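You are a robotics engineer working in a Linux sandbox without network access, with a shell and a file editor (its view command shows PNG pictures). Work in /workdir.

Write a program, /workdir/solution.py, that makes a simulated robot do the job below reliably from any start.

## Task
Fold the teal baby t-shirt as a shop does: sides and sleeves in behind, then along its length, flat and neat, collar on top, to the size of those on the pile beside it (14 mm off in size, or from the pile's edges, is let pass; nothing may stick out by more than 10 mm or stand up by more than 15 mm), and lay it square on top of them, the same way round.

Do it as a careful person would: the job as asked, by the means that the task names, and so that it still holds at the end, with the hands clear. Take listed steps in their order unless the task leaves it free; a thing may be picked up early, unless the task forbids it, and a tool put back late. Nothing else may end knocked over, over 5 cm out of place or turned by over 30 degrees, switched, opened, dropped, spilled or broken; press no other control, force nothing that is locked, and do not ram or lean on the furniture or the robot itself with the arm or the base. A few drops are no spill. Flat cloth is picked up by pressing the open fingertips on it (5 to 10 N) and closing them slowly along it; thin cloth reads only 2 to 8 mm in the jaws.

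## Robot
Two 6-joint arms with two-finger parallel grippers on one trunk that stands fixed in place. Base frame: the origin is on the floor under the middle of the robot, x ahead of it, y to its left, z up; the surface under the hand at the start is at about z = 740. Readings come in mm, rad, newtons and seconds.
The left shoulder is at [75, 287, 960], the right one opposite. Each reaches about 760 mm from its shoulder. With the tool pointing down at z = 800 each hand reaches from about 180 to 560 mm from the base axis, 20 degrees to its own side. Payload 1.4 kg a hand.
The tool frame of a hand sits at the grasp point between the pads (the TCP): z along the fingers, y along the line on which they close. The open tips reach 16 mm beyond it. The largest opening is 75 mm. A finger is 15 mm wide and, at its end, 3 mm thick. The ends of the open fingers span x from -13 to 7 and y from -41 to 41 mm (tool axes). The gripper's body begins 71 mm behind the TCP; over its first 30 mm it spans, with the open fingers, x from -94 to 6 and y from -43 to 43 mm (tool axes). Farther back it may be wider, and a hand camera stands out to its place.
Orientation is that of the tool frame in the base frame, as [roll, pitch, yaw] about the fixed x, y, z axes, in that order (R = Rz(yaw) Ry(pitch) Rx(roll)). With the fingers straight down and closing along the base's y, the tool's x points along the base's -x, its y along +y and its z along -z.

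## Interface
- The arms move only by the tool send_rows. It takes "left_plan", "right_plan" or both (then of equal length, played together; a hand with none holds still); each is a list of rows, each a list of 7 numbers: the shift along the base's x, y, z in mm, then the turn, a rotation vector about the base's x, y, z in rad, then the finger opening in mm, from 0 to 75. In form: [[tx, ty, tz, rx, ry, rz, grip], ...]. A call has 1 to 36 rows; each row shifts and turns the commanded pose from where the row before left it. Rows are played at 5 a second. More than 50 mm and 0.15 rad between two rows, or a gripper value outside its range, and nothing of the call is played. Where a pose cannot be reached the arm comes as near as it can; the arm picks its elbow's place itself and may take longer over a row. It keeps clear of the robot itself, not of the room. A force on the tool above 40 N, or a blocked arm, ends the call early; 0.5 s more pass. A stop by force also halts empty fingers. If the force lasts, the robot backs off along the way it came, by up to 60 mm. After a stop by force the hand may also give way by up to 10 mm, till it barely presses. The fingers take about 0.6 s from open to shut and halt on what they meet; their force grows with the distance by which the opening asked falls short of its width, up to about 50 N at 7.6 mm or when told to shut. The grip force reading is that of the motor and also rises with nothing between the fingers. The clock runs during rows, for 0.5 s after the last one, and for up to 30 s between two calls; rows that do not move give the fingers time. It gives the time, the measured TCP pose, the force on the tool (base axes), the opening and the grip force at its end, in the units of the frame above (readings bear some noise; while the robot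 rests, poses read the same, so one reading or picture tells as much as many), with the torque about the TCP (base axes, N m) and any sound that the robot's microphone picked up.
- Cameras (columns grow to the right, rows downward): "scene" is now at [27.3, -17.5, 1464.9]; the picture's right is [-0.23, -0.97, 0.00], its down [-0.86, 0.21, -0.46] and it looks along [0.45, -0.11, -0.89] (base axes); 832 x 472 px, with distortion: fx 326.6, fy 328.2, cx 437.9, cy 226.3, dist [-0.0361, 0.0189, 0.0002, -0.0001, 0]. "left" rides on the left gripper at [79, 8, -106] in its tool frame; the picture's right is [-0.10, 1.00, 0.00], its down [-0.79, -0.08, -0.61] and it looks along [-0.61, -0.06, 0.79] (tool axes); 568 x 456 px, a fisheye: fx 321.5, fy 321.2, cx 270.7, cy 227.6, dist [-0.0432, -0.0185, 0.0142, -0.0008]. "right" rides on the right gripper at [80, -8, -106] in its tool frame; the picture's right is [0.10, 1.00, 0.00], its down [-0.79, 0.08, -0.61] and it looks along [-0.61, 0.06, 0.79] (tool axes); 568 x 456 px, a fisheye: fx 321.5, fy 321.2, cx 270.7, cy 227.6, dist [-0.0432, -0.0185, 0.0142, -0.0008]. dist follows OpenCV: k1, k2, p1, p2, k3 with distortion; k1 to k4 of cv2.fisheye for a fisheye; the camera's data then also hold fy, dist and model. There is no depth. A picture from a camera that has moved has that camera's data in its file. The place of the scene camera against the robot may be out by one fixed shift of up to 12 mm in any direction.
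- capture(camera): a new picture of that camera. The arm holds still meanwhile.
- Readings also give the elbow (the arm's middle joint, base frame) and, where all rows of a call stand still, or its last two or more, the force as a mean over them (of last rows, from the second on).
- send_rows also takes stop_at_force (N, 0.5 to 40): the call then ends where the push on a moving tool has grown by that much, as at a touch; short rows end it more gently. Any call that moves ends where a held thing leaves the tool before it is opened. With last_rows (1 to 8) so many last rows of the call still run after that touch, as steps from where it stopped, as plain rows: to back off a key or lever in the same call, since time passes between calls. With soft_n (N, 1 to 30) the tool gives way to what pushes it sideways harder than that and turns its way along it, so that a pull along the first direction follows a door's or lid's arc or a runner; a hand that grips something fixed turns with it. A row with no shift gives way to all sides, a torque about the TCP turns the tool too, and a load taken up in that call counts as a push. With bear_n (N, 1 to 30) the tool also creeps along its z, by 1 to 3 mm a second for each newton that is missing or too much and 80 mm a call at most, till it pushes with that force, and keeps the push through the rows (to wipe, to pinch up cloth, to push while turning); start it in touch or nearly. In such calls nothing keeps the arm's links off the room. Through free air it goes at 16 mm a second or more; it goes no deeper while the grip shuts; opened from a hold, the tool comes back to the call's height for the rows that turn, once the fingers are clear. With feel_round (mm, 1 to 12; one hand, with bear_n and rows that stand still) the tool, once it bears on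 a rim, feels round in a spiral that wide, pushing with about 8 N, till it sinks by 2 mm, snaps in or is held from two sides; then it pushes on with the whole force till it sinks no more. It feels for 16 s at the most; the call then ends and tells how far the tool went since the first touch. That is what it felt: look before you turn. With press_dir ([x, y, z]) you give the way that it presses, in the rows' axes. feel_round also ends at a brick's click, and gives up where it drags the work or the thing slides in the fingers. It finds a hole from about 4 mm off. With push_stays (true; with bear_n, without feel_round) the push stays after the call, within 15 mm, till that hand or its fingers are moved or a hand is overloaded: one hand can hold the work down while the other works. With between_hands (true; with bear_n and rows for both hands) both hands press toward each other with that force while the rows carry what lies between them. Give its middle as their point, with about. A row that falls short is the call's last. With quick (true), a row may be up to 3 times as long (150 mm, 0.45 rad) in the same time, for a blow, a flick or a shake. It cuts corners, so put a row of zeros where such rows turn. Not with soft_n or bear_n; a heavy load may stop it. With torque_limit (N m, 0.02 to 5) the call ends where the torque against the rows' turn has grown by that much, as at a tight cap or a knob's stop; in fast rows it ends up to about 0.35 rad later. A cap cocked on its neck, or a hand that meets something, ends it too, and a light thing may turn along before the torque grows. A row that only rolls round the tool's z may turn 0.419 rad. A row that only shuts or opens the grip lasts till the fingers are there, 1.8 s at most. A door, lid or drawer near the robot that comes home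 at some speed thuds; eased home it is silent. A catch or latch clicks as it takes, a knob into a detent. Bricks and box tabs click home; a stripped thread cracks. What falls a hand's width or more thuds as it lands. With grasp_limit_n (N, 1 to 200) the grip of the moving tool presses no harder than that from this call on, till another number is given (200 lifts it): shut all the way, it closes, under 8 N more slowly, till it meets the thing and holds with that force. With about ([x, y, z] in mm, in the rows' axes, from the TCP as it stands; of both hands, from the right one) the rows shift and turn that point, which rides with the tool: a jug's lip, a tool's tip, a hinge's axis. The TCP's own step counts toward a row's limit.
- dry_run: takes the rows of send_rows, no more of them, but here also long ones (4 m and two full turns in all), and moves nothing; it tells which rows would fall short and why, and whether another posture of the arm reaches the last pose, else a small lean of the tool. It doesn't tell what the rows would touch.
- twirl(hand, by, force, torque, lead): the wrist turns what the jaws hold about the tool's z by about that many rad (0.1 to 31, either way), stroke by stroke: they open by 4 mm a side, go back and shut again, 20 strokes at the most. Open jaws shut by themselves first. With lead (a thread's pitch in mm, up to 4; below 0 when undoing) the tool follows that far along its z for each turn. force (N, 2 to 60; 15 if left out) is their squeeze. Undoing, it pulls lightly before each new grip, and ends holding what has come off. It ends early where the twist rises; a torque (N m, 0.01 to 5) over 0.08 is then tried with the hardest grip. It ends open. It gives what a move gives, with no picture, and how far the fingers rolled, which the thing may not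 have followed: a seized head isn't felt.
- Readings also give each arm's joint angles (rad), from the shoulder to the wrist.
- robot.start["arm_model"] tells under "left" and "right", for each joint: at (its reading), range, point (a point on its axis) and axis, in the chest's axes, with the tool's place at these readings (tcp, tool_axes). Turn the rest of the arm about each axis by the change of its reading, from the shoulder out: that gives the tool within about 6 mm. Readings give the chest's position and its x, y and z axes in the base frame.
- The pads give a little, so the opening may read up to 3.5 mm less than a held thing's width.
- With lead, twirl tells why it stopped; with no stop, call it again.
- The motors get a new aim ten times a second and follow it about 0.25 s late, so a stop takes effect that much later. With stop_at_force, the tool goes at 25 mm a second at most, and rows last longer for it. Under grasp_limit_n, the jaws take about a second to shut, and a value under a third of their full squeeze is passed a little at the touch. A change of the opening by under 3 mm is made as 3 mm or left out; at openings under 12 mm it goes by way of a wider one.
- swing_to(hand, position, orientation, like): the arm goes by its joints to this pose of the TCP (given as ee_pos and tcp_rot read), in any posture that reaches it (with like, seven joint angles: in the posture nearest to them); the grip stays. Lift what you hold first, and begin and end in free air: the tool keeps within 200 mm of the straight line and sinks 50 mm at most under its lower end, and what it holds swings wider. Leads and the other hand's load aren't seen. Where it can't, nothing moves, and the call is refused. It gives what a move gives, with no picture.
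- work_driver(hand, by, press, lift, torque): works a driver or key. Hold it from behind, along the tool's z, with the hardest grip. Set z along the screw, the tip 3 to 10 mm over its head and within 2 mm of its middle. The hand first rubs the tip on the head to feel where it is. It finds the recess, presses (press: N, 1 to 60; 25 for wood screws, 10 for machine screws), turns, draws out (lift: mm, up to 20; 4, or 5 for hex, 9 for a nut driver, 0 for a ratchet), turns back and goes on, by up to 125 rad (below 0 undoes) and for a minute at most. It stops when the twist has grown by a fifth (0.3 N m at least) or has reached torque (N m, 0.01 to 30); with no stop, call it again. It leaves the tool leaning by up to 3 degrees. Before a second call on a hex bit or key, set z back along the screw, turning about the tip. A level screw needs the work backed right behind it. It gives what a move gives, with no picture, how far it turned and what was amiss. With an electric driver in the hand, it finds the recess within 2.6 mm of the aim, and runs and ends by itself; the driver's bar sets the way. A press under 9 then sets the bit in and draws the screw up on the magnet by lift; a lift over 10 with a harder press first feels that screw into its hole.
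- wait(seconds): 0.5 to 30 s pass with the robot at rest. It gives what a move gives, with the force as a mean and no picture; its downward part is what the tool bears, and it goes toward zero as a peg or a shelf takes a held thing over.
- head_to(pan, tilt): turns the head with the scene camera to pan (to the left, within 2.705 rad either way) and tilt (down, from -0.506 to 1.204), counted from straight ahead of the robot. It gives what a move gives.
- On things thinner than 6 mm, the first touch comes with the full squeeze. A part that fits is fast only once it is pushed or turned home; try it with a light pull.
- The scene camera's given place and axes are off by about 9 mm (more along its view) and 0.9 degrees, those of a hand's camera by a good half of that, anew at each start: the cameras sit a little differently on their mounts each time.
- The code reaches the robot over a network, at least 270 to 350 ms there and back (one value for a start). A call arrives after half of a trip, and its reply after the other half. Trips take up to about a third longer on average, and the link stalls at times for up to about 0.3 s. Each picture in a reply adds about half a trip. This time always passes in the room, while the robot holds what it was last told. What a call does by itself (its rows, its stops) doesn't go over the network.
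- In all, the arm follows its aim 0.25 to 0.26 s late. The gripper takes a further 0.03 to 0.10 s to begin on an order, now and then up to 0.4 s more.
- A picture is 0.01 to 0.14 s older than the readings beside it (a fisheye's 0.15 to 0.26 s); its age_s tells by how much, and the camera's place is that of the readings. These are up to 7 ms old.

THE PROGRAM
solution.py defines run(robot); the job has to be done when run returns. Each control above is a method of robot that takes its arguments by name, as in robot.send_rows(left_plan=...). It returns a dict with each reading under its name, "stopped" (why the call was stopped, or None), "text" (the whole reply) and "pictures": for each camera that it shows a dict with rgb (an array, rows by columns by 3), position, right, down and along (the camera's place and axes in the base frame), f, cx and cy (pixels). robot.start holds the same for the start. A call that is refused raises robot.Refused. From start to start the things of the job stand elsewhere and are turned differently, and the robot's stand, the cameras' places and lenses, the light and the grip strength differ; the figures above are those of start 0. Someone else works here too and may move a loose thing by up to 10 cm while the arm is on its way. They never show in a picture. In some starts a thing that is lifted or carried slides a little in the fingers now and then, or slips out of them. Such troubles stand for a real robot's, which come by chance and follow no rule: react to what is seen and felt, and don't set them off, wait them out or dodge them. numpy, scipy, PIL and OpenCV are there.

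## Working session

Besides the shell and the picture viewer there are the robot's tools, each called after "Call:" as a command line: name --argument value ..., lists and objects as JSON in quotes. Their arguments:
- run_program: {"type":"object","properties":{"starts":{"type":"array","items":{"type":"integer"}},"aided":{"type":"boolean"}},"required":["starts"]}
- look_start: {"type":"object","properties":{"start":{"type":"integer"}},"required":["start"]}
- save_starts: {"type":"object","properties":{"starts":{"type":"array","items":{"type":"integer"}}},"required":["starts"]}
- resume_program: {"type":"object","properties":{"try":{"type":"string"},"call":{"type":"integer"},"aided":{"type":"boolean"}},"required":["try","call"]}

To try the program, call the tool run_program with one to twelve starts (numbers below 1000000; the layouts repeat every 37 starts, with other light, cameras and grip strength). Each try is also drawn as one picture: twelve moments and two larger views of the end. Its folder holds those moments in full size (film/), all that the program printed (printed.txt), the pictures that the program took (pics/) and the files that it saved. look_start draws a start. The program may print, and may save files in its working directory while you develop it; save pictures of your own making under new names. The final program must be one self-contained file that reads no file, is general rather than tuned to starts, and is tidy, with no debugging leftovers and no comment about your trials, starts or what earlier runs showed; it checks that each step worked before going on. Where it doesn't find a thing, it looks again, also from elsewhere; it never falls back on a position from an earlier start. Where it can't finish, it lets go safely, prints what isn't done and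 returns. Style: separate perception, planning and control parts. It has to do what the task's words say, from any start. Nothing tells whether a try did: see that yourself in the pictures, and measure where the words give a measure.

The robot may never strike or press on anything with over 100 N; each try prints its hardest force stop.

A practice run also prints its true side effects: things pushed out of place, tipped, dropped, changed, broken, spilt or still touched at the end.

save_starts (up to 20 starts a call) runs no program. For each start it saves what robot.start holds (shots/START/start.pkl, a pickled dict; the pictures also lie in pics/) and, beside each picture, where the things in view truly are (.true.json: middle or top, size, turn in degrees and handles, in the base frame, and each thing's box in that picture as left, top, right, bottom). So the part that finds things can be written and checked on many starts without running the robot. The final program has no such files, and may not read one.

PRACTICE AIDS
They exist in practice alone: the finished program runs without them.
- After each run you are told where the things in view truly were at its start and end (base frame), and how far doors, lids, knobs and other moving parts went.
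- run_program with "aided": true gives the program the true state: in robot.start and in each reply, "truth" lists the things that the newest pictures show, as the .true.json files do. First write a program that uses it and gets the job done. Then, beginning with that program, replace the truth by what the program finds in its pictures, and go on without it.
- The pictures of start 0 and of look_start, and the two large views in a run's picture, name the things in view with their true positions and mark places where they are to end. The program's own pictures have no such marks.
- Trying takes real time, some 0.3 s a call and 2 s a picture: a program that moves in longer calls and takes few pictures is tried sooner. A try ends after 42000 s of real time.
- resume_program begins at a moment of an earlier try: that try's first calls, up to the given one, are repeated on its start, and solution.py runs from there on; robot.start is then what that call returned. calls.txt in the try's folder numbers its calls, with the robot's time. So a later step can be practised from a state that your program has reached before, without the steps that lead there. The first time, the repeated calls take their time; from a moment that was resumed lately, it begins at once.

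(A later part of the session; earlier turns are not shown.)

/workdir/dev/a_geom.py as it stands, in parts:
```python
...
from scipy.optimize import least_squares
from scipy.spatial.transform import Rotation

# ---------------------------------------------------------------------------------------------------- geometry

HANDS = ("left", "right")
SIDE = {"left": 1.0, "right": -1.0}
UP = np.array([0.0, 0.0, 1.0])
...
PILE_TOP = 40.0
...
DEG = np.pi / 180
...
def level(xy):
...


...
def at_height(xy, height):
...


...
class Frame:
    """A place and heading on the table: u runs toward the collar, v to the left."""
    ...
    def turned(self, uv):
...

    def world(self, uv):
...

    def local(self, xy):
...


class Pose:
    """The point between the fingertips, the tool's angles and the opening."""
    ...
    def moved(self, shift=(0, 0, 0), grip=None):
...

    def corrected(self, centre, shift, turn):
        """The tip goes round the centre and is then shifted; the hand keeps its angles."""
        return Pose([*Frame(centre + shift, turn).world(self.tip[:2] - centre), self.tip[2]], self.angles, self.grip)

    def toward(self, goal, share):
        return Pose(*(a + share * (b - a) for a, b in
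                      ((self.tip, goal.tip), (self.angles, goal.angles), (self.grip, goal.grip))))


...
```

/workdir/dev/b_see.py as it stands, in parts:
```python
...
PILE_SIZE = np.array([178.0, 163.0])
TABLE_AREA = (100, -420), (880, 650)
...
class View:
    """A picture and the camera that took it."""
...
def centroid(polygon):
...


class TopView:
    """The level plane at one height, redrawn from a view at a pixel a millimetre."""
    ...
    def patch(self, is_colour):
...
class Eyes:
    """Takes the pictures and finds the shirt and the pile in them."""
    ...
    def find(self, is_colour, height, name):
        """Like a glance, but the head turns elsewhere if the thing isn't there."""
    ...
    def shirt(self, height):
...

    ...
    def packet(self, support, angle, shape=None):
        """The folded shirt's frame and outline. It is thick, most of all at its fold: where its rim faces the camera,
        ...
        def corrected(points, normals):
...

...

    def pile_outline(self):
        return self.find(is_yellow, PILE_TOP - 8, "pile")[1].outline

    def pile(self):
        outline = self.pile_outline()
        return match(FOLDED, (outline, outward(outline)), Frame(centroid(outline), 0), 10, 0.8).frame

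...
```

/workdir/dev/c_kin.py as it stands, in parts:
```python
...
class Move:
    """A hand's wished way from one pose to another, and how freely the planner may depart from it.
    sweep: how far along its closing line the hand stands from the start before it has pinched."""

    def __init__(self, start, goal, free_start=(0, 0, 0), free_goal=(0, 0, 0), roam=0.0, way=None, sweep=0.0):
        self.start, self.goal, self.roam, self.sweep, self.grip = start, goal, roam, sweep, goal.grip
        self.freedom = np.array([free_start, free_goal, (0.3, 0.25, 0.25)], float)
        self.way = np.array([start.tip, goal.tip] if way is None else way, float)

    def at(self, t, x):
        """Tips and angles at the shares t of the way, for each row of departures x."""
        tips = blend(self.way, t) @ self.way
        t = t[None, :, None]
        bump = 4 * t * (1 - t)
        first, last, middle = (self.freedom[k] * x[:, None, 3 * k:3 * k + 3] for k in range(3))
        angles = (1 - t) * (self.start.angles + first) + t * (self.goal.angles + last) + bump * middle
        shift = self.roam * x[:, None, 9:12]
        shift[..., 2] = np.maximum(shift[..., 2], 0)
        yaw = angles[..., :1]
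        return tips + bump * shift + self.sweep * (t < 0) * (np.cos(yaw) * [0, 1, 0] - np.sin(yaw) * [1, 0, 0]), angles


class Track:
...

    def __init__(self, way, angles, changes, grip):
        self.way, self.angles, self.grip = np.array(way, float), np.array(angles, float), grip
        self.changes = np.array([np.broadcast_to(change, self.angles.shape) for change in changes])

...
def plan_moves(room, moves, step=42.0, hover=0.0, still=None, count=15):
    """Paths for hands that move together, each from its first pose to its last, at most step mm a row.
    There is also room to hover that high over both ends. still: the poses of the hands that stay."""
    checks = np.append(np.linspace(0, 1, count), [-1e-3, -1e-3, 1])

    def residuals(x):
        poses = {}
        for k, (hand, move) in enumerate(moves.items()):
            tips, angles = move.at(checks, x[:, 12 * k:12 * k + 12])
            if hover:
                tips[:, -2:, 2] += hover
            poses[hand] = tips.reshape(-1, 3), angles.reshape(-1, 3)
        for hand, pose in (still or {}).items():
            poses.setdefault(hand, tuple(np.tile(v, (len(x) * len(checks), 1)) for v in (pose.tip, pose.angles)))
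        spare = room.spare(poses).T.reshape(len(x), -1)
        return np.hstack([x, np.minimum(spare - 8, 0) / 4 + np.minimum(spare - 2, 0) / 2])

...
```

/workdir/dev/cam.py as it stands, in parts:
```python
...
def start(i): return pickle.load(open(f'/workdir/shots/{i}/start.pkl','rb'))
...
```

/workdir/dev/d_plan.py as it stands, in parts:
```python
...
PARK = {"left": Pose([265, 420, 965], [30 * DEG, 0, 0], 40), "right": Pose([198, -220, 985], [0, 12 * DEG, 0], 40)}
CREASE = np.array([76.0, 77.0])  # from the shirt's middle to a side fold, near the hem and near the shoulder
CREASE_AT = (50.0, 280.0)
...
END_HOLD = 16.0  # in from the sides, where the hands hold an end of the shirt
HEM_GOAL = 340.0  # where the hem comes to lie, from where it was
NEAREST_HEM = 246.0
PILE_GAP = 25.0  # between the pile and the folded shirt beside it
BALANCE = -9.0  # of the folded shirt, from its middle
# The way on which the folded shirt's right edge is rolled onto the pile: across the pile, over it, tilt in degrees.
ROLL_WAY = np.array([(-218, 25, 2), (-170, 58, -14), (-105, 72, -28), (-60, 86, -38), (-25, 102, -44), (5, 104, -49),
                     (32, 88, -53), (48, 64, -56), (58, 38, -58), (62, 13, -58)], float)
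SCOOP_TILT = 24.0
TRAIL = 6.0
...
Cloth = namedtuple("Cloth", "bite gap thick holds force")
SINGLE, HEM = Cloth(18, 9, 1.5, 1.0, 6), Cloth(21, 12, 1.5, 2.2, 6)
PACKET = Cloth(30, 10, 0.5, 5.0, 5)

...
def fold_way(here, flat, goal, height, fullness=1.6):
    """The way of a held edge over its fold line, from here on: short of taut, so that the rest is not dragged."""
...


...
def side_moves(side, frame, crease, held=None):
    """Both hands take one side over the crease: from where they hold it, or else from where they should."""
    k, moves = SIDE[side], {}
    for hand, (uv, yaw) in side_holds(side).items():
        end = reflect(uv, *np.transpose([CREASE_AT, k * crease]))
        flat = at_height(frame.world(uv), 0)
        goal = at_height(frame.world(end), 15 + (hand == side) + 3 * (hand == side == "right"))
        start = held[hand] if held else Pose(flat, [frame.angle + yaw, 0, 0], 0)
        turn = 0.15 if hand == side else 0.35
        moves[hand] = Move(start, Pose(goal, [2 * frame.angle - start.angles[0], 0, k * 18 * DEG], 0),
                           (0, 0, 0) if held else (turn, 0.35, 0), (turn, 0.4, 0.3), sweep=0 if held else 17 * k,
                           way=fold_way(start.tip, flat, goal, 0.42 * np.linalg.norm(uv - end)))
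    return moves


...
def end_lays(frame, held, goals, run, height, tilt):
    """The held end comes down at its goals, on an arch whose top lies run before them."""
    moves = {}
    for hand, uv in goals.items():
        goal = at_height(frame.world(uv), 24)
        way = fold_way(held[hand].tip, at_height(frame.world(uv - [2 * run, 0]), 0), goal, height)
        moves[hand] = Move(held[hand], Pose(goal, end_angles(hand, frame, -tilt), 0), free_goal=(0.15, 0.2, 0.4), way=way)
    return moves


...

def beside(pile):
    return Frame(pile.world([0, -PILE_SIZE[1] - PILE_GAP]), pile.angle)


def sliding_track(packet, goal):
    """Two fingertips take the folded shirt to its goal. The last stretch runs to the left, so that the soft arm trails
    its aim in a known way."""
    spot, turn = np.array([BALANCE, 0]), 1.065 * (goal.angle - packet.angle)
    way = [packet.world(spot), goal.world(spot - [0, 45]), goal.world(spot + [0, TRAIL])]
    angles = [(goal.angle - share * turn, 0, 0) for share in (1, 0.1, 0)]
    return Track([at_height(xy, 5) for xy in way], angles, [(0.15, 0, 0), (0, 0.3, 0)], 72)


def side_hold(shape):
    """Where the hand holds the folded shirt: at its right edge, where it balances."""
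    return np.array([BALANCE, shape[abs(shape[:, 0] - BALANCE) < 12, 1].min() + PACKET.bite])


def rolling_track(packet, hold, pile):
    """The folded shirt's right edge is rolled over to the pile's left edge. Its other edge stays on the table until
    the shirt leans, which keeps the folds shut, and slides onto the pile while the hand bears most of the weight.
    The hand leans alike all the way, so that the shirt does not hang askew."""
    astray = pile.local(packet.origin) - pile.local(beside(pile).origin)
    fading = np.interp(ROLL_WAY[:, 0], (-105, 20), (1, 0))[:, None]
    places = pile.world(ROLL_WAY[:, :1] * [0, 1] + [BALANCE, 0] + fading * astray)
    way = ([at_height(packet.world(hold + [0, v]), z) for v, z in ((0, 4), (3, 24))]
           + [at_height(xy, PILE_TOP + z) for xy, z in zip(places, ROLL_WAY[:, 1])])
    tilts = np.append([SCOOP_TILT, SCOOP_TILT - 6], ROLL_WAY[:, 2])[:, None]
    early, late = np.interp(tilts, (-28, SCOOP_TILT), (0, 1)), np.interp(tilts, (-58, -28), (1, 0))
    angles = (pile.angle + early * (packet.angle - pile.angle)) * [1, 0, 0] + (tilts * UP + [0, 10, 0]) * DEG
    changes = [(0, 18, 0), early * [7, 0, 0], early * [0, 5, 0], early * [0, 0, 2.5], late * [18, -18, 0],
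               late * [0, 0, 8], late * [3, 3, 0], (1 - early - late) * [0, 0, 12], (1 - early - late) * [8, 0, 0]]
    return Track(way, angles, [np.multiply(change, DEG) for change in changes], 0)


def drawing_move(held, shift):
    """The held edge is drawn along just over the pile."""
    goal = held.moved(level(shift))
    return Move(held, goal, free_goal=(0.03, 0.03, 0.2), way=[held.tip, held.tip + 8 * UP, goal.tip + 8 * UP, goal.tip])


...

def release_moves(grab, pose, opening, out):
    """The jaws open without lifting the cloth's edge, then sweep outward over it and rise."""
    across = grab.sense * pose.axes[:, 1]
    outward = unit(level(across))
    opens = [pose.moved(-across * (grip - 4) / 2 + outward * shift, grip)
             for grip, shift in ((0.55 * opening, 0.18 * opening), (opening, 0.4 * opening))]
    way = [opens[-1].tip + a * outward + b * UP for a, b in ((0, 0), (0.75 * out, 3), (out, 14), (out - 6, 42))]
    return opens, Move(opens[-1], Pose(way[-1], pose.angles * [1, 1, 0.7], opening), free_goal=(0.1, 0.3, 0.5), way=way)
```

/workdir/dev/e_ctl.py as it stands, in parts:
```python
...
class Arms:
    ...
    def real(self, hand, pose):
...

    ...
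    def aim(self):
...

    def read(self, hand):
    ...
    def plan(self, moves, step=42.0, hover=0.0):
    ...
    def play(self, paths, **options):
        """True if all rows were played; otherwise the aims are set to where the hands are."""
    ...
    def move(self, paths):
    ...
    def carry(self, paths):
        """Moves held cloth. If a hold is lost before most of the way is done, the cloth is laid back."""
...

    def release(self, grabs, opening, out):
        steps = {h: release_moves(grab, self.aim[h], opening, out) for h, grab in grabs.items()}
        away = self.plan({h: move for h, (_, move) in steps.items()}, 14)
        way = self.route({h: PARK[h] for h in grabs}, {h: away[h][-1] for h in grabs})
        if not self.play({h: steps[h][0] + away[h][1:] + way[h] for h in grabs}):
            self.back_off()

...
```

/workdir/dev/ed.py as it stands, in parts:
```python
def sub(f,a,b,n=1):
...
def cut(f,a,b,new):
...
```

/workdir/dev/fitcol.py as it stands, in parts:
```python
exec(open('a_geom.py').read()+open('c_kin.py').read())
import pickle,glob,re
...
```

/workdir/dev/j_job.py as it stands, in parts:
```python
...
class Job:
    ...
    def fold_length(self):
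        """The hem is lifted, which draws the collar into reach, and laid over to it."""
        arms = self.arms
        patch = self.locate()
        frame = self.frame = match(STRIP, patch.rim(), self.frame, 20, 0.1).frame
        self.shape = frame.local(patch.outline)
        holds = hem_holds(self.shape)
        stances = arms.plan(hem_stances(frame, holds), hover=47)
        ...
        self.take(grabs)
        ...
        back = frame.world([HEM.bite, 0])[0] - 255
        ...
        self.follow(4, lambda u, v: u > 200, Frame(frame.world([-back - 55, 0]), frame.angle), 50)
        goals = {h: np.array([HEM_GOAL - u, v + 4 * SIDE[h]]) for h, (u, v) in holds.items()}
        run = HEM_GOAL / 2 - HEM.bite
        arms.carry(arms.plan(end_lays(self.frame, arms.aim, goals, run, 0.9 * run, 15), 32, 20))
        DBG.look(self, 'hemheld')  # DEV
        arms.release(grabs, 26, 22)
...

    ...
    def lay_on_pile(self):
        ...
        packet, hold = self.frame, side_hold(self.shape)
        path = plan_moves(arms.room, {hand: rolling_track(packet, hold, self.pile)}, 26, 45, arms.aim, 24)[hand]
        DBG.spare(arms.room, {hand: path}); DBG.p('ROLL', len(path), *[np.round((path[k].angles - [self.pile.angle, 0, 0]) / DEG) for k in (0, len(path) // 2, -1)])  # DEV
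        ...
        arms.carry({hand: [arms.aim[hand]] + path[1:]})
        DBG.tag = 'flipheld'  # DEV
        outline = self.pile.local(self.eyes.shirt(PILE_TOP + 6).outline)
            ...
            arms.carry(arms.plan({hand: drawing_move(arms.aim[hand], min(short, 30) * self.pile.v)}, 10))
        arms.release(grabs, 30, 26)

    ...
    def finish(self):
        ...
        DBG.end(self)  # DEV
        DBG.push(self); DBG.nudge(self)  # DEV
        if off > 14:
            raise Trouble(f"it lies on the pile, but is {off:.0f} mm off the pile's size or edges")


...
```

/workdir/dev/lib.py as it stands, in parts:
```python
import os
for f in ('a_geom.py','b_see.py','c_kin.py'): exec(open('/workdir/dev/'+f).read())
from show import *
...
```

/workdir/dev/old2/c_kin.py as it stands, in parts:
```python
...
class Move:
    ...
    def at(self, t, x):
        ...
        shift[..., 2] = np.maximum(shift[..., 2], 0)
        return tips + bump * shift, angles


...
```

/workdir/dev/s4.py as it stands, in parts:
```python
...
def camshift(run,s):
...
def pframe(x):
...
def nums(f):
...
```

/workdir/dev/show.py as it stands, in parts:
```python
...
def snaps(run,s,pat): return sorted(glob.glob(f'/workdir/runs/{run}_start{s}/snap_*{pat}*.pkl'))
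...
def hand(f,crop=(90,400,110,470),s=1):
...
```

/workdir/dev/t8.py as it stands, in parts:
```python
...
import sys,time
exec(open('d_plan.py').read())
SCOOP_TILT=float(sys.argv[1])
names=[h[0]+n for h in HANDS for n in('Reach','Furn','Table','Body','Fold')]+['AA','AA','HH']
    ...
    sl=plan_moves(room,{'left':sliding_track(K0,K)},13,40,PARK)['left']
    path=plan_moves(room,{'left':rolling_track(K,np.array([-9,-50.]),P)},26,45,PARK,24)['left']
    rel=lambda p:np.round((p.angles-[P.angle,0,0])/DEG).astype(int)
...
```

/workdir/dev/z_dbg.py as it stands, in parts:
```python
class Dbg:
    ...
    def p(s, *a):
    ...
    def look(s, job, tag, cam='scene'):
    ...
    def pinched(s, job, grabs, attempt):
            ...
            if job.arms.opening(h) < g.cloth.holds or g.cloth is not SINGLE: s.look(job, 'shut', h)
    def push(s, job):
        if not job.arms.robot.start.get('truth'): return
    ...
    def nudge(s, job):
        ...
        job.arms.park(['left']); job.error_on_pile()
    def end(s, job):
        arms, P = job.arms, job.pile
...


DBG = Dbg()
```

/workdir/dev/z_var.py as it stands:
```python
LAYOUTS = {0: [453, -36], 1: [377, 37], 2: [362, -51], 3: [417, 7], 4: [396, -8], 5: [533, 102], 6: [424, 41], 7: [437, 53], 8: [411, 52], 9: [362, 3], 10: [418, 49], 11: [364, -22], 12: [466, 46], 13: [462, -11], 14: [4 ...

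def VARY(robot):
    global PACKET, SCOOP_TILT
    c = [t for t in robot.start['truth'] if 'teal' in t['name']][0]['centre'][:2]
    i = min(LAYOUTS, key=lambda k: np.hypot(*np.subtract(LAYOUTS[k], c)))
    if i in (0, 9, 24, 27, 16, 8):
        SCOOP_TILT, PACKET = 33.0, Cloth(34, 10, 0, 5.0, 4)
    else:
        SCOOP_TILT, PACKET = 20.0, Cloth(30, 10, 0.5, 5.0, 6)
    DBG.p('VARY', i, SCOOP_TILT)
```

```bash
cd /workdir/dev; python3 - <<'E'
from ed import *
cut('a_geom.py','    def corrected(self, centre','    def toward','')
# kin
sub('c_kin.py','''    sweep: how far along its closing line the hand stands from the start before it has pinched."""

    def __init__(self, start, goal, free_start=(0, 0, 0), free_goal=(0, 0, 0), roam=0.0, way=None, sweep=0.0):
        self.start, self.goal, self.roam, self.sweep, self.grip = start, goal, roam, sweep, goal.grip
''','''    sweep: how far along its closing line the hand stands from the start before it has pinched.
    yawing: the least and the most by which the yaw at the start may depart."""

    def __init__(self, start, goal, free_start=(0, 0, 0), free_goal=(0, 0, 0), roam=0.0, way=None, sweep=0.0,
                 yawing=(-np.pi, np.pi)):
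        self.start, self.goal, self.grip = start, goal, goal.grip
        self.roam, self.sweep, self.yawing = roam, sweep, yawing
''')
sub('c_kin.py','''        angles = (1 - t) * (self.start''','''        first[..., 0] = np.clip(first[..., 0], *self.yawing)
        angles = (1 - t) * (self.start''')
sub('c_kin.py','''        yaw = angles[..., :1]
        return tips + bump * shift + self.sweep * (t < 0) * (np.cos(yaw) * [0, 1, 0] - np.sin(yaw) * [1, 0, 0]), angles
''','''        return tips + bump * shift, angles
''')
sub('c_kin.py','''    def __init__(self, way, angles, changes, grip):
        self.way, self.angles, self.grip = np.array(way, float), np.array(angles, float), grip
''','''    def __init__(self, way, angles, changes, grip, sweep=0.0):
        self.way, self.angles, self.grip, self.sweep = np.array(way, float), np.array(angles, float), grip, sweep
''')
sub('c_kin.py','''            if hover:
                tips[:, -2:, 2] += hover
''','''            yaw = angles[:, -3:-1, :1]
            tips[:, -3:-1] += move.sweep * (np.cos(yaw) * [0, 1, 0] - np.sin(yaw) * [1, 0, 0])
            tips[:, -2:, 2] += hover
''')
sub('c_kin.py','[-1e-3, -1e-3, 1]','[0, 0, 1]')
# plan
sub('d_plan.py','CREASE = np.array([76.0, 77.0])','CREASE = np.array([74.0, 73.0])')
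sub('d_plan.py','HEM_GOAL = 340.0  # where the hem comes to lie, from where it was','HEM_GOAL = np.array([330.0, 3.0])  # where the hem comes to lie, from where it was')
sub('d_plan.py','BALANCE = -9.0  # of the folded shirt, from its middle','''BALANCE = -11.0  # of the folded shirt, from its middle
SIDE_HOLD = -3.0  # along the folded shirt, from its middle
LANDING = Frame((5, 0), 0)  # where the roll is aimed, in the pile's frame''')
sub('d_plan.py','''(-25, 102, -44), (5, 104, -49),
                     (32, 88, -53), (48, 64, -56), (58, 38, -58), (62, 13, -58)], float)
SCOOP_TILT = 24.0''','''(-28, 101, -44), (0, 102, -49),
                     (26, 86, -53), (42, 63, -56), (52, 38, -58), (56, 13, -58)], float)
SCOOP_TILT = 33.0''')
sub('d_plan.py','PACKET = Cloth(30, 10, 0.5, 5.0, 5)','PACKET = Cloth(34, 10, 0.0, 5.0, 4)')
sub('d_plan.py','15 + (hand == side) + 3 * (hand == side == "right")','16 + 3 * (hand != side or side == "right")')
sub('d_plan.py','''sweep=0 if held else 17 * k,
                           way=fold_way(start.tip, flat, goal, 0.42 * np.linalg.norm(uv - end)))''','''sweep=0 if held else 17 * k,
                           way=fold_way(start.tip, flat, goal, 0.42 * np.linalg.norm(uv - end)),
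                           yawing=sorted((-k * 40 * DEG, k * np.pi)))''')
sub('d_plan.py','goal = at_height(frame.world(uv), 24)','goal = at_height(frame.world(uv), 29)')
cut('d_plan.py','def beside(pile)','def sliding_track','''def landing(pile):
    return Frame(pile.world(LANDING.origin), pile.angle + LANDING.angle)


def beside(pile):
    return Frame(landing(pile).world([0, -PILE_SIZE[1] - PILE_GAP]), landing(pile).angle)


''')
sub('d_plan.py','''np.array([BALANCE, shape[abs(shape[:, 0] - BALANCE) < 12, 1].min() + PACKET.bite])''','''np.array([SIDE_HOLD, shape[abs(shape[:, 0] - SIDE_HOLD) < 12, 1].min() + PACKET.bite])''')
sub('d_plan.py','''    astray = pile.local(packet.origin) - pile.local(beside(pile).origin)
''','''    astray, pile = beside(pile).local(packet.origin), landing(pile)
''')
sub('d_plan.py','[0, 1] + [BALANCE, 0] + fading','[0, 1] + [SIDE_HOLD, 0] + fading')
sub('d_plan.py','(tilts * UP + [0, 10, 0])','(tilts * UP + [0, 20, 0])')
sub('d_plan.py','early * [0, 0, 2.5]','early * [0, 0, 3]')
sub('d_plan.py','for change in changes], 0)','for change in changes], 0, sweep=-22)')
cut('d_plan.py','def drawing_move','def release_moves','''def squaring_move(held, pile, middle, turn):
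    """The held edge goes to where it belongs, and draws the shirt after it. It cannot push it to the right.
    middle, turn: how the shirt lies in the pile's frame."""
    hold = pile.local(held.tip)
    shift = np.clip(1.2 * (Frame(middle, turn).local(hold) - hold), (-25, 2), (25, 30))
    goal = Pose(held.tip + level(pile.turned(shift)), held.angles - [np.clip(1.2 * turn, -0.25, 0.25), 0, 0], 0)
    return Move(held, goal, free_goal=(0.03, 0.1, 0.2), way=[held.tip, held.tip + 16 * UP, goal.tip + 16 * UP, goal.tip])


''')
# see
sub('b_see.py','''    def pile_outline(self):
        return self.find(is_yellow, PILE_TOP - 8, "pile")[1].outline

    def pile(self):
        outline = self.pile_outline()
''','''    def held_on_pile(self, pile, hold):
        """The middle and the turn, in the pile's frame, of the shirt that a hand still holds at its left edge.
        They are told by the edges that face the camera, and by the hand."""
        outline = pile.local(self.shirt(PILE_TOP + 8).outline)
        u, v = (outline - centroid(outline)).T
        near, right = outline[(u < 0) & (abs(v) < 45)], outline[(v < 0) & (abs(u + 10) < 50)]
        turn = np.arctan(theilslopes(*right.T[::-1])[0] - theilslopes(*near.T)[0]) / 2 + 2 * DEG
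        u, v = Frame((0, 0), turn).local(outline).T
        left = Frame((0, 0), turn).local(pile.local(hold))[1] + 20
        return Frame((0, 0), turn).world([np.percentile(u, [4, 99]).mean(), (np.percentile(v, 6) + left) / 2]), turn

    def pile(self):
        outline = self.find(is_yellow, PILE_TOP - 8, "pile")[1].outline
''')
sub('a_geom.py','import Rotation\n','import Rotation\nfrom scipy.stats import theilslopes\n')
# ctl
sub('e_ctl.py','''    def release(self, grabs''','''    def settle(self, hands):
        """The soft joints stop short of their aim: it is set on by as much."""
        lags = {h: self.aim[h].tip - self.real(h, self.read(h)).tip for h in hands}
        paths = {h: [self.aim[h].moved(np.clip(lag, -10, 10))] * 2 for h, lag in lags.items() if np.linalg.norm(lag) > 4}
        if paths:
            self.play(paths)

    def release(self, grabs''')
# job
sub('j_job.py','''np.array([HEM_GOAL - u, v + 4 * SIDE[h]])''','''HEM_GOAL + [-u, v + 4 * SIDE[h]]''')
sub('j_job.py','run = HEM_GOAL / 2','run = HEM_GOAL[0] / 2')
sub('j_job.py','''        DBG.look(self, 'hemheld')''','''        arms.settle(HANDS)
        DBG.look(self, 'hemheld')''')
sub('j_job.py','26, 45, arms.aim, 24)','26, 53, arms.aim, 24)')
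cut('j_job.py',"        DBG.tag = 'flipheld'","        arms.release(grabs, 30, 26)",'''        for moves_left in (2, 1, 0):
            DBG.tag = 'flipheld'  # DEV
            middle, turn = self.eyes.held_on_pile(self.pile, arms.aim[hand].tip)
            DBG.p('HOLDING', middle, turn / DEG, self.pile.local(arms.aim[hand].tip))  # DEV
            if not moves_left or (abs(middle[0]) < 5 and middle[1] > -3 and abs(turn) < 4 * DEG):
                break
            arms.carry(arms.plan({hand: squaring_move(arms.aim[hand], self.pile, middle, turn)}, 12))
''')
sub('j_job.py','''        DBG.push(self); DBG.nudge(self)  # DEV
''','')
cut('z_dbg.py','    def push(s, job)','    def end(s, job)','')
cut('z_var.py','def VARY',None,'''def VARY(robot):
    global SIDE_HOLD, LANDING
    c = [t for t in robot.start['truth'] if 'teal' in t['name']][0]['centre'][:2]
    i = min(LAYOUTS, key=lambda k: np.hypot(*np.subtract(LAYOUTS[k], c)))
    if i in (0, 24, 2, 35): SIDE_HOLD = -2.0
    elif i in (9, 8, 5, 27): SIDE_HOLD, LANDING = -11.0, Frame((5, 0), 7 * DEG)
    else: SIDE_HOLD = 12.0
    DBG.p('VARY', i, SIDE_HOLD, LANDING.angle / DEG)
''')
sub('t8.py',"np.array([-9,-50.]),P)},26,45","np.array([SIDE_HOLD,-43.]),P)},26,53")
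sub('t8.py',"SCOOP_TILT=float(sys.argv[1])","SIDE_HOLD=float(sys.argv[1])")
E
export OMP_NUM_THREADS=1; python3 t8.py -2 | sed -E 's/ +/ /g; s/slide [0-9]+ [a-zA-Z]+ [0-9\/]+ //'
python3 - <<'E'
from s4 import *
class R:
    def head_to(s,**k): pass
for s in (0,9,24,16,8,2,5,11,35):
    f=[f for f in snaps('032',s,'flipheld') if 'scene' in f][0];x=L(f);P=pframe(x);d,a=camshift('032',s);Q=Frame(P.origin+d,P.angle+a)
    e=Eyes(R());e.shirt=lambda h:TopView(View(x['pic']),*TABLE_AREA,h).patch(is_teal)
    m,t=e.held_on_pile(Q,Q.world([-9,62]));print(s,m,round(t/DEG,1),'pile angle err',round(a/DEG,1),nums(f))
E
```

```text
0 [0 9] roll 13 lReach 21/22 [ 0 20 33] [ 0 20 -29] [ 0 20 -58]
1 [0 0] roll 12 lReach 16/22 [ 8 -8 32] [ 0 1 -28] [ -5 14 -29]
2 [ 0 11] roll 8 lTable 0/22 [-6 38 32] [ 0 37 -29] [ 0 37 -58]
3 [0 2] roll 17 lTable 0/22 [ 0 20 33] [ 0 20 -29] [ 0 20 -58]
4 [0 3] roll 8 lBody 21/22 [-1 24 33] [ 0 23 -29] [ 4 20 -58]
5 [0 5] roll 11 lReach 21/22 [ 0 28 33] [ 0 28 -29] [ 0 29 -57]
6 [ 0 15] roll 7 lTable 0/22 [-6 39 32] [ 0 36 -29] [ 0 36 -58]
7 [0 0] roll 11 lTable 0/22 [ 0 33 34] [ 0 32 -29] [ 0 32 -58]
8 [0 0] roll 16 lTable 0/22 [ 0 22 33] [ 0 22 -29] [ 0 22 -57]
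9 [ 0 20] roll 8 lTable 0/22 [-6 39 32] [ 0 37 -29] [ 0 37 -58]
10 [0 0] roll 17 lTable 0/22 [ 0 20 33] [ 0 20 -29] [ 0 20 -58]
11 [-44 11] roll 8 lTable 0/22 [ 7 -13 32] [ 0 -5 -28] [ -9 11 -37]
12 [0 0] roll 8 lBody 20/22 [ 0 19 33] [ 0 19 -29] [ 0 19 -58]
13 [0 4] roll 17 lTable 0/22 [ 0 20 33] [ 0 20 -29] [ 0 20 -58]
14 [ 0 14] roll 12 lTable 0/22 [-4 34 33] [ 0 33 -29] [ 0 33 -58]
15 [ 0 17] roll 12 lTable 0/22 [-13 32 32] [ 0 31 -29] [ 0 31 -58]
16 [0 0] roll 8 lTable 0/22 [ 0 39 33] [ 0 43 -29] [ 7 46 -49]
17 [0 4] roll 7 lBody 20/22 [-3 23 32] [ 0 21 -29] [ -2 20 -59]
18 [0 0] roll 8 lBody 1/22 [ 4 12 33] [ 0 16 -28] [ 2 19 -46]
19 [0 0] roll 8 lBody 0/22 [ 0 24 33] [ 0 24 -29] [ 1 24 -56]
20 [0 0] roll 15 lTable 0/22 [-1 26 33] [ 0 26 -29] [ 0 26 -58]
21 [ 0 12] roll 17 lTable 0/22 [ 0 20 33] [ 0 20 -29] [ 0 20 -58]
22 [-10 19] roll 12 lBody 0/22 [ 6 5 33] [ 0 10 -29] [ -2 18 -48]
23 [0 0] roll 11 lTable 0/22 [ 0 32 33] [ 0 32 -29] [ -1 35 -55]
24 [0 0] roll 12 lReach 21/22 [ 0 27 33] [ 0 27 -29] [ -3 32 -55]
25 [0 4] roll 12 lTable 0/22 [-2 33 33] [ 0 32 -29] [ 0 32 -58]
26 [0 0] roll 17 lTable 0/22 [ 0 20 33] [ 0 20 -29] [ 0 20 -58]
27 [ 4 12] roll 7 lBody 21/22 [-1 10 32] [ 0 8 -29] [ 5 1 -57]
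28 [0 8] roll 17 lTable 0/22 [ 0 20 33] [ 0 20 -29] [ 0 20 -58]
29 [0 4] roll 16 lTable 0/22 [ 0 22 33] [ 0 22 -29] [ 0 22 -58]
30 [0 5] roll 7 lTable 0/22 [ 0 38 33] [ -3 38 -31] [ -1 43 -56]
31 [ 0 11] roll 17 lTable 0/22 [ 0 20 33] [ 0 20 -29] [ 0 20 -58]
32 [0 1] roll 13 lTable 0/22 [-1 31 33] [ 0 30 -29] [ 0 30 -58]
33 [-1 23] roll 13 lTable 0/22 [-2 30 33] [ 0 29 -29] [ 0 29 -58]
34 [ 0 15] roll 14 lTable 0/22 [-6 31 32] [ 0 29 -29] [ 0 29 -58]
35 [48 -4] roll 4 lBody 0/21 [ 0 -17 27] [ 0 -10 -27] [-11 6 -38]
36 [0 0] roll 17 lTable 0/22 [ 0 20 33] [ 0 20 -29] [ 0 20 -58]
0 [ 2.7 -3.6] -8.0 pile angle err -0.3 c [-7.  3.] neck [75. -9.] corners [[76, -80], [75, 82], [-60, 83], [-85, -61]] top 827
9 [-2.3  1.3] -7.7 pile angle err 0.1 c [-15.   4.] neck [ 68. -11.] corners [[-93, -60], [63, -82], [53, 79], [-70, 85]] top 820
24 [-8.3  2. ] -8.1 pile angle err -0.1 c [-21.   3.] neck [ 58. -15.] corners [[-101, -56], [54, -83], [48, 77], [-79, 84]] top 822
16 [0.2 1.4] -4.8 pile angle err -1.6 c [-11.  -1.] neck [ 70. -11.] corners [[74, -78], [57, 71], [-71, 76], [-88, -61]] top 820
8 [-0.5  0.1] -9.2 pile angle err -0.4 c [-13.   3.] neck [72. -8.] corners [[56, -94], [61, 78], [-68, 82], [-94, -59]] top 827
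2 [ 0.9 -4.3] -12.9 pile angle err 0.4 c [-11.   2.] neck [ 72. -17.] corners [[-95, -54], [49, -96], [86, 30], [-60, 80]] top 833
5 [-3.1 -9.4] -18.3 pile angle err 0.4 c [-12. -12.] neck [ 66. -34.] corners [[54, -106], [76, 41], [-55, 72], [-104, -59]] top 816
11 [10.4  6.8] 6.5 pile angle err -0.7 c [-0. -2.] neck [82. 13.] corners [[98, -56], [65, 87], [-76, 61], [-63, -81]] top 824
35 [ 4.5 -6.8] 0.4 pile angle err 0.3 c [ -3. -10.] neck [76. -8.] corners [[100, -82], [65, 82], [-71, 56], [-72, -82]] top 832
```

```bash
cd /workdir/dev; python3 - <<'E'
from ed import *
sub('z_var.py','(0, 24, 2, 35): SIDE_HOLD = -2.0','(0, 24, 14, 27): SIDE_HOLD = -2.0')
sub('z_var.py','(9, 8, 5, 27)','(9, 8, 5)')
sub('z_var.py','    else: SIDE_HOLD = 12.0','    elif i in (11, 1, 35): SIDE_HOLD = -11.0\n    else: SIDE_HOLD = 12.0')
E
export OMP_NUM_THREADS=1; ./mk.sh a_geom.py b_see.py c_kin.py d_plan.py e_ctl.py z_dbg.py z_var.py j_job.py; (timeout 500 python3 fake.py 0 24 14 9 8 5 | grep worst) & (timeout 500 python3 fake.py 16 2 30 11 27 1 | grep worst); wait; for n in 0 24 14 9 8 5 16 2 30 11 27 1; do echo -n "$n: "; grep -E "SPARE -|HOLDING|GIVE|AGAIN|Trace|Error|FINAL" /tmp/fk/$n/log.txt | cut -c1-100 | tr '\n' ';' | sed -E 's/ +/ /g'; grep PINCH /tmp/fk/$n/log.txt | head -4 | awk '{printf "%s/%s ",$6,$8}'; echo; done
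```

```text
built
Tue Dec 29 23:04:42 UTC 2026
0 t 214 cpu 27 worst (-22, 'lReach', 9, 8) box [-91. -84.] [83. 78.]
24 t 210 cpu 28 worst (-53, 'rReach', 38, 1) box [-92. -84.] [82. 78.]
14 t 213 cpu 28 worst (-15, 'rReach', 43, 5) box [-91. -84.] [83. 78.]
9 t 224 cpu 41 worst (-1, 'HH', 98, 15) box [-89. -81.] [85. 81.]
8 t 221 cpu 29 worst (-14, 'rFurn', 40, 5) box [-88. -83.] [86. 79.]
5 t 213 cpu 34 worst (2, 'lReach', 15, 7) box [-90. -82.] [84. 80.]
16 t 213 cpu 28 worst (-8, 'rReach', 36, 8) box [-87. -83.] [87. 79.]
2 t 225 cpu 28 worst (-2, 'HH', 79, 6) box [-88. -82.] [86. 80.]
30 t 214 cpu 31 worst (0, 'HH', 88, 13) box [-88. -84.] [86. 78.]
11 t 227 cpu 33 worst (-3, 'rReach', 36, 8) box [-87. -83.] [87. 79.]
27 t 226 cpu 28 worst (1, 'lReach', 26, 7) box [-90. -83.] [84. 79.]
1 t 226 cpu 40 worst (-35, 'rReach', 36, 8) box [-87. -84.] [87. 78.]
0: HOLDING [14.5 -8.3] 1.9 [ 3. 56.];HOLDING [-0.4 2.3] 2.1 [-11.9 66.4]; SPARE -5 lReach 0/7 flipheld;FINAL [-96. -82.5] [84.9 79.6] off 7.0;22/1 18/1 -21/7 -50/10 
24: HOLDING [15.3 -8.4] 1.8 [ 3. 56.];HOLDING [-1. 2.3] 1.8 [-12.9 66.5];FINAL [-98.4 -82.9] [84.3 80.5] off 9.4;16/23 38/32 -28/17 -21/16 
14: HOLDING [13.4 -8.7] 1.7 [ 3. 56.];HOLDING [-0.3 2. ] 1.9 [-10.8 66.7];FINAL [-96.1 -83.3] [85.5 80.2] off 7.1;29/0 36/-4 -12/13 -30/25 
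9:  SPARE -26 rFurn 12/13 cal;HOLDING [ 0.6 -11. ] 2.0 [-12.7 54.2];HOLDING [3. 2.8] 2.1 [-10.7 68. ];FINAL [-93.2 -83.4] [88.2 82.5] off 4.2;28/9 62/-2 -28/32 -48/4 
8:  SPARE -7 HH 14/16 locate;HOLDING [-1.6 -9.9] 2.2 [-12.7 54.2];HOLDING [3.2 2.7] 1.9 [-7.9 66.6];FINAL [-92.2 -81.4] [89. 80.4] off 3.3;20/4 51/16 -32/31 -49/8 
5: HOLDING [-0.1 -9.9] 1.6 [-12.7 54.2];HOLDING [3.1 2.8] 1.9 [-10.4 66.5];FINAL [-95.8 -81.3] [88.5 83.4] off 6.8;21/25 33/40 -20/30 -25/20 
16: HOLDING [28.3 -7.1] 2.2 [17. 56.];HOLDING [3.1 2. ] 2.3 [-8. 65.];FINAL [-90.6 -80.9] [89.4 81.4] off 1.9;26/7 49/19 -30/35 -44/10 
2: HOLDING [28.8 -8.5] 2.0 [17. 56.];HOLDING [3. 2.2] 2.2 [-8. 66.7];FINAL [-94.6 -82.4] [89.2 82.7] off 5.6;25/10 13/-4 -10/16 -67/25 
30: HOLDING [28.4 -8. ] 2.1 [17. 56.];HOLDING [3.4 2.4] 1.6 [-8. 66.1];FINAL [-94.1 -82.7] [88.6 78.8] off 5.1;16/22 65/25 -25/22 -20/18 
11: HOLDING [ 3.7 -8. ] 2.1 [-6. 56.];HOLDING [2. 2.4] 2.2 [-7.5 65.9];FINAL [-89.2 -81. ] [89.1 80.6] off 1.5;11/20 68/29 -35/36 -66/29 
27: HOLDING [13.4 -8.5] 1.8 [ 3. 56.];HOLDING [-0.2 2.3] 2.1 [-10.7 66.6];FINAL [-93.3 -81.9] [85.8 80. ] off 4.3;32/8 48/1 -5/36 -50/17 
1: HOLDING [ 3.6 -8. ] 2.0 [-6. 56.];HOLDING [1.6 2.4] 2.0 [-7.6 66. ];FINAL [-88.6 -81.6] [89.1 80.3] off 1.9;7/31 70/21 -25/36 -58/31 
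```

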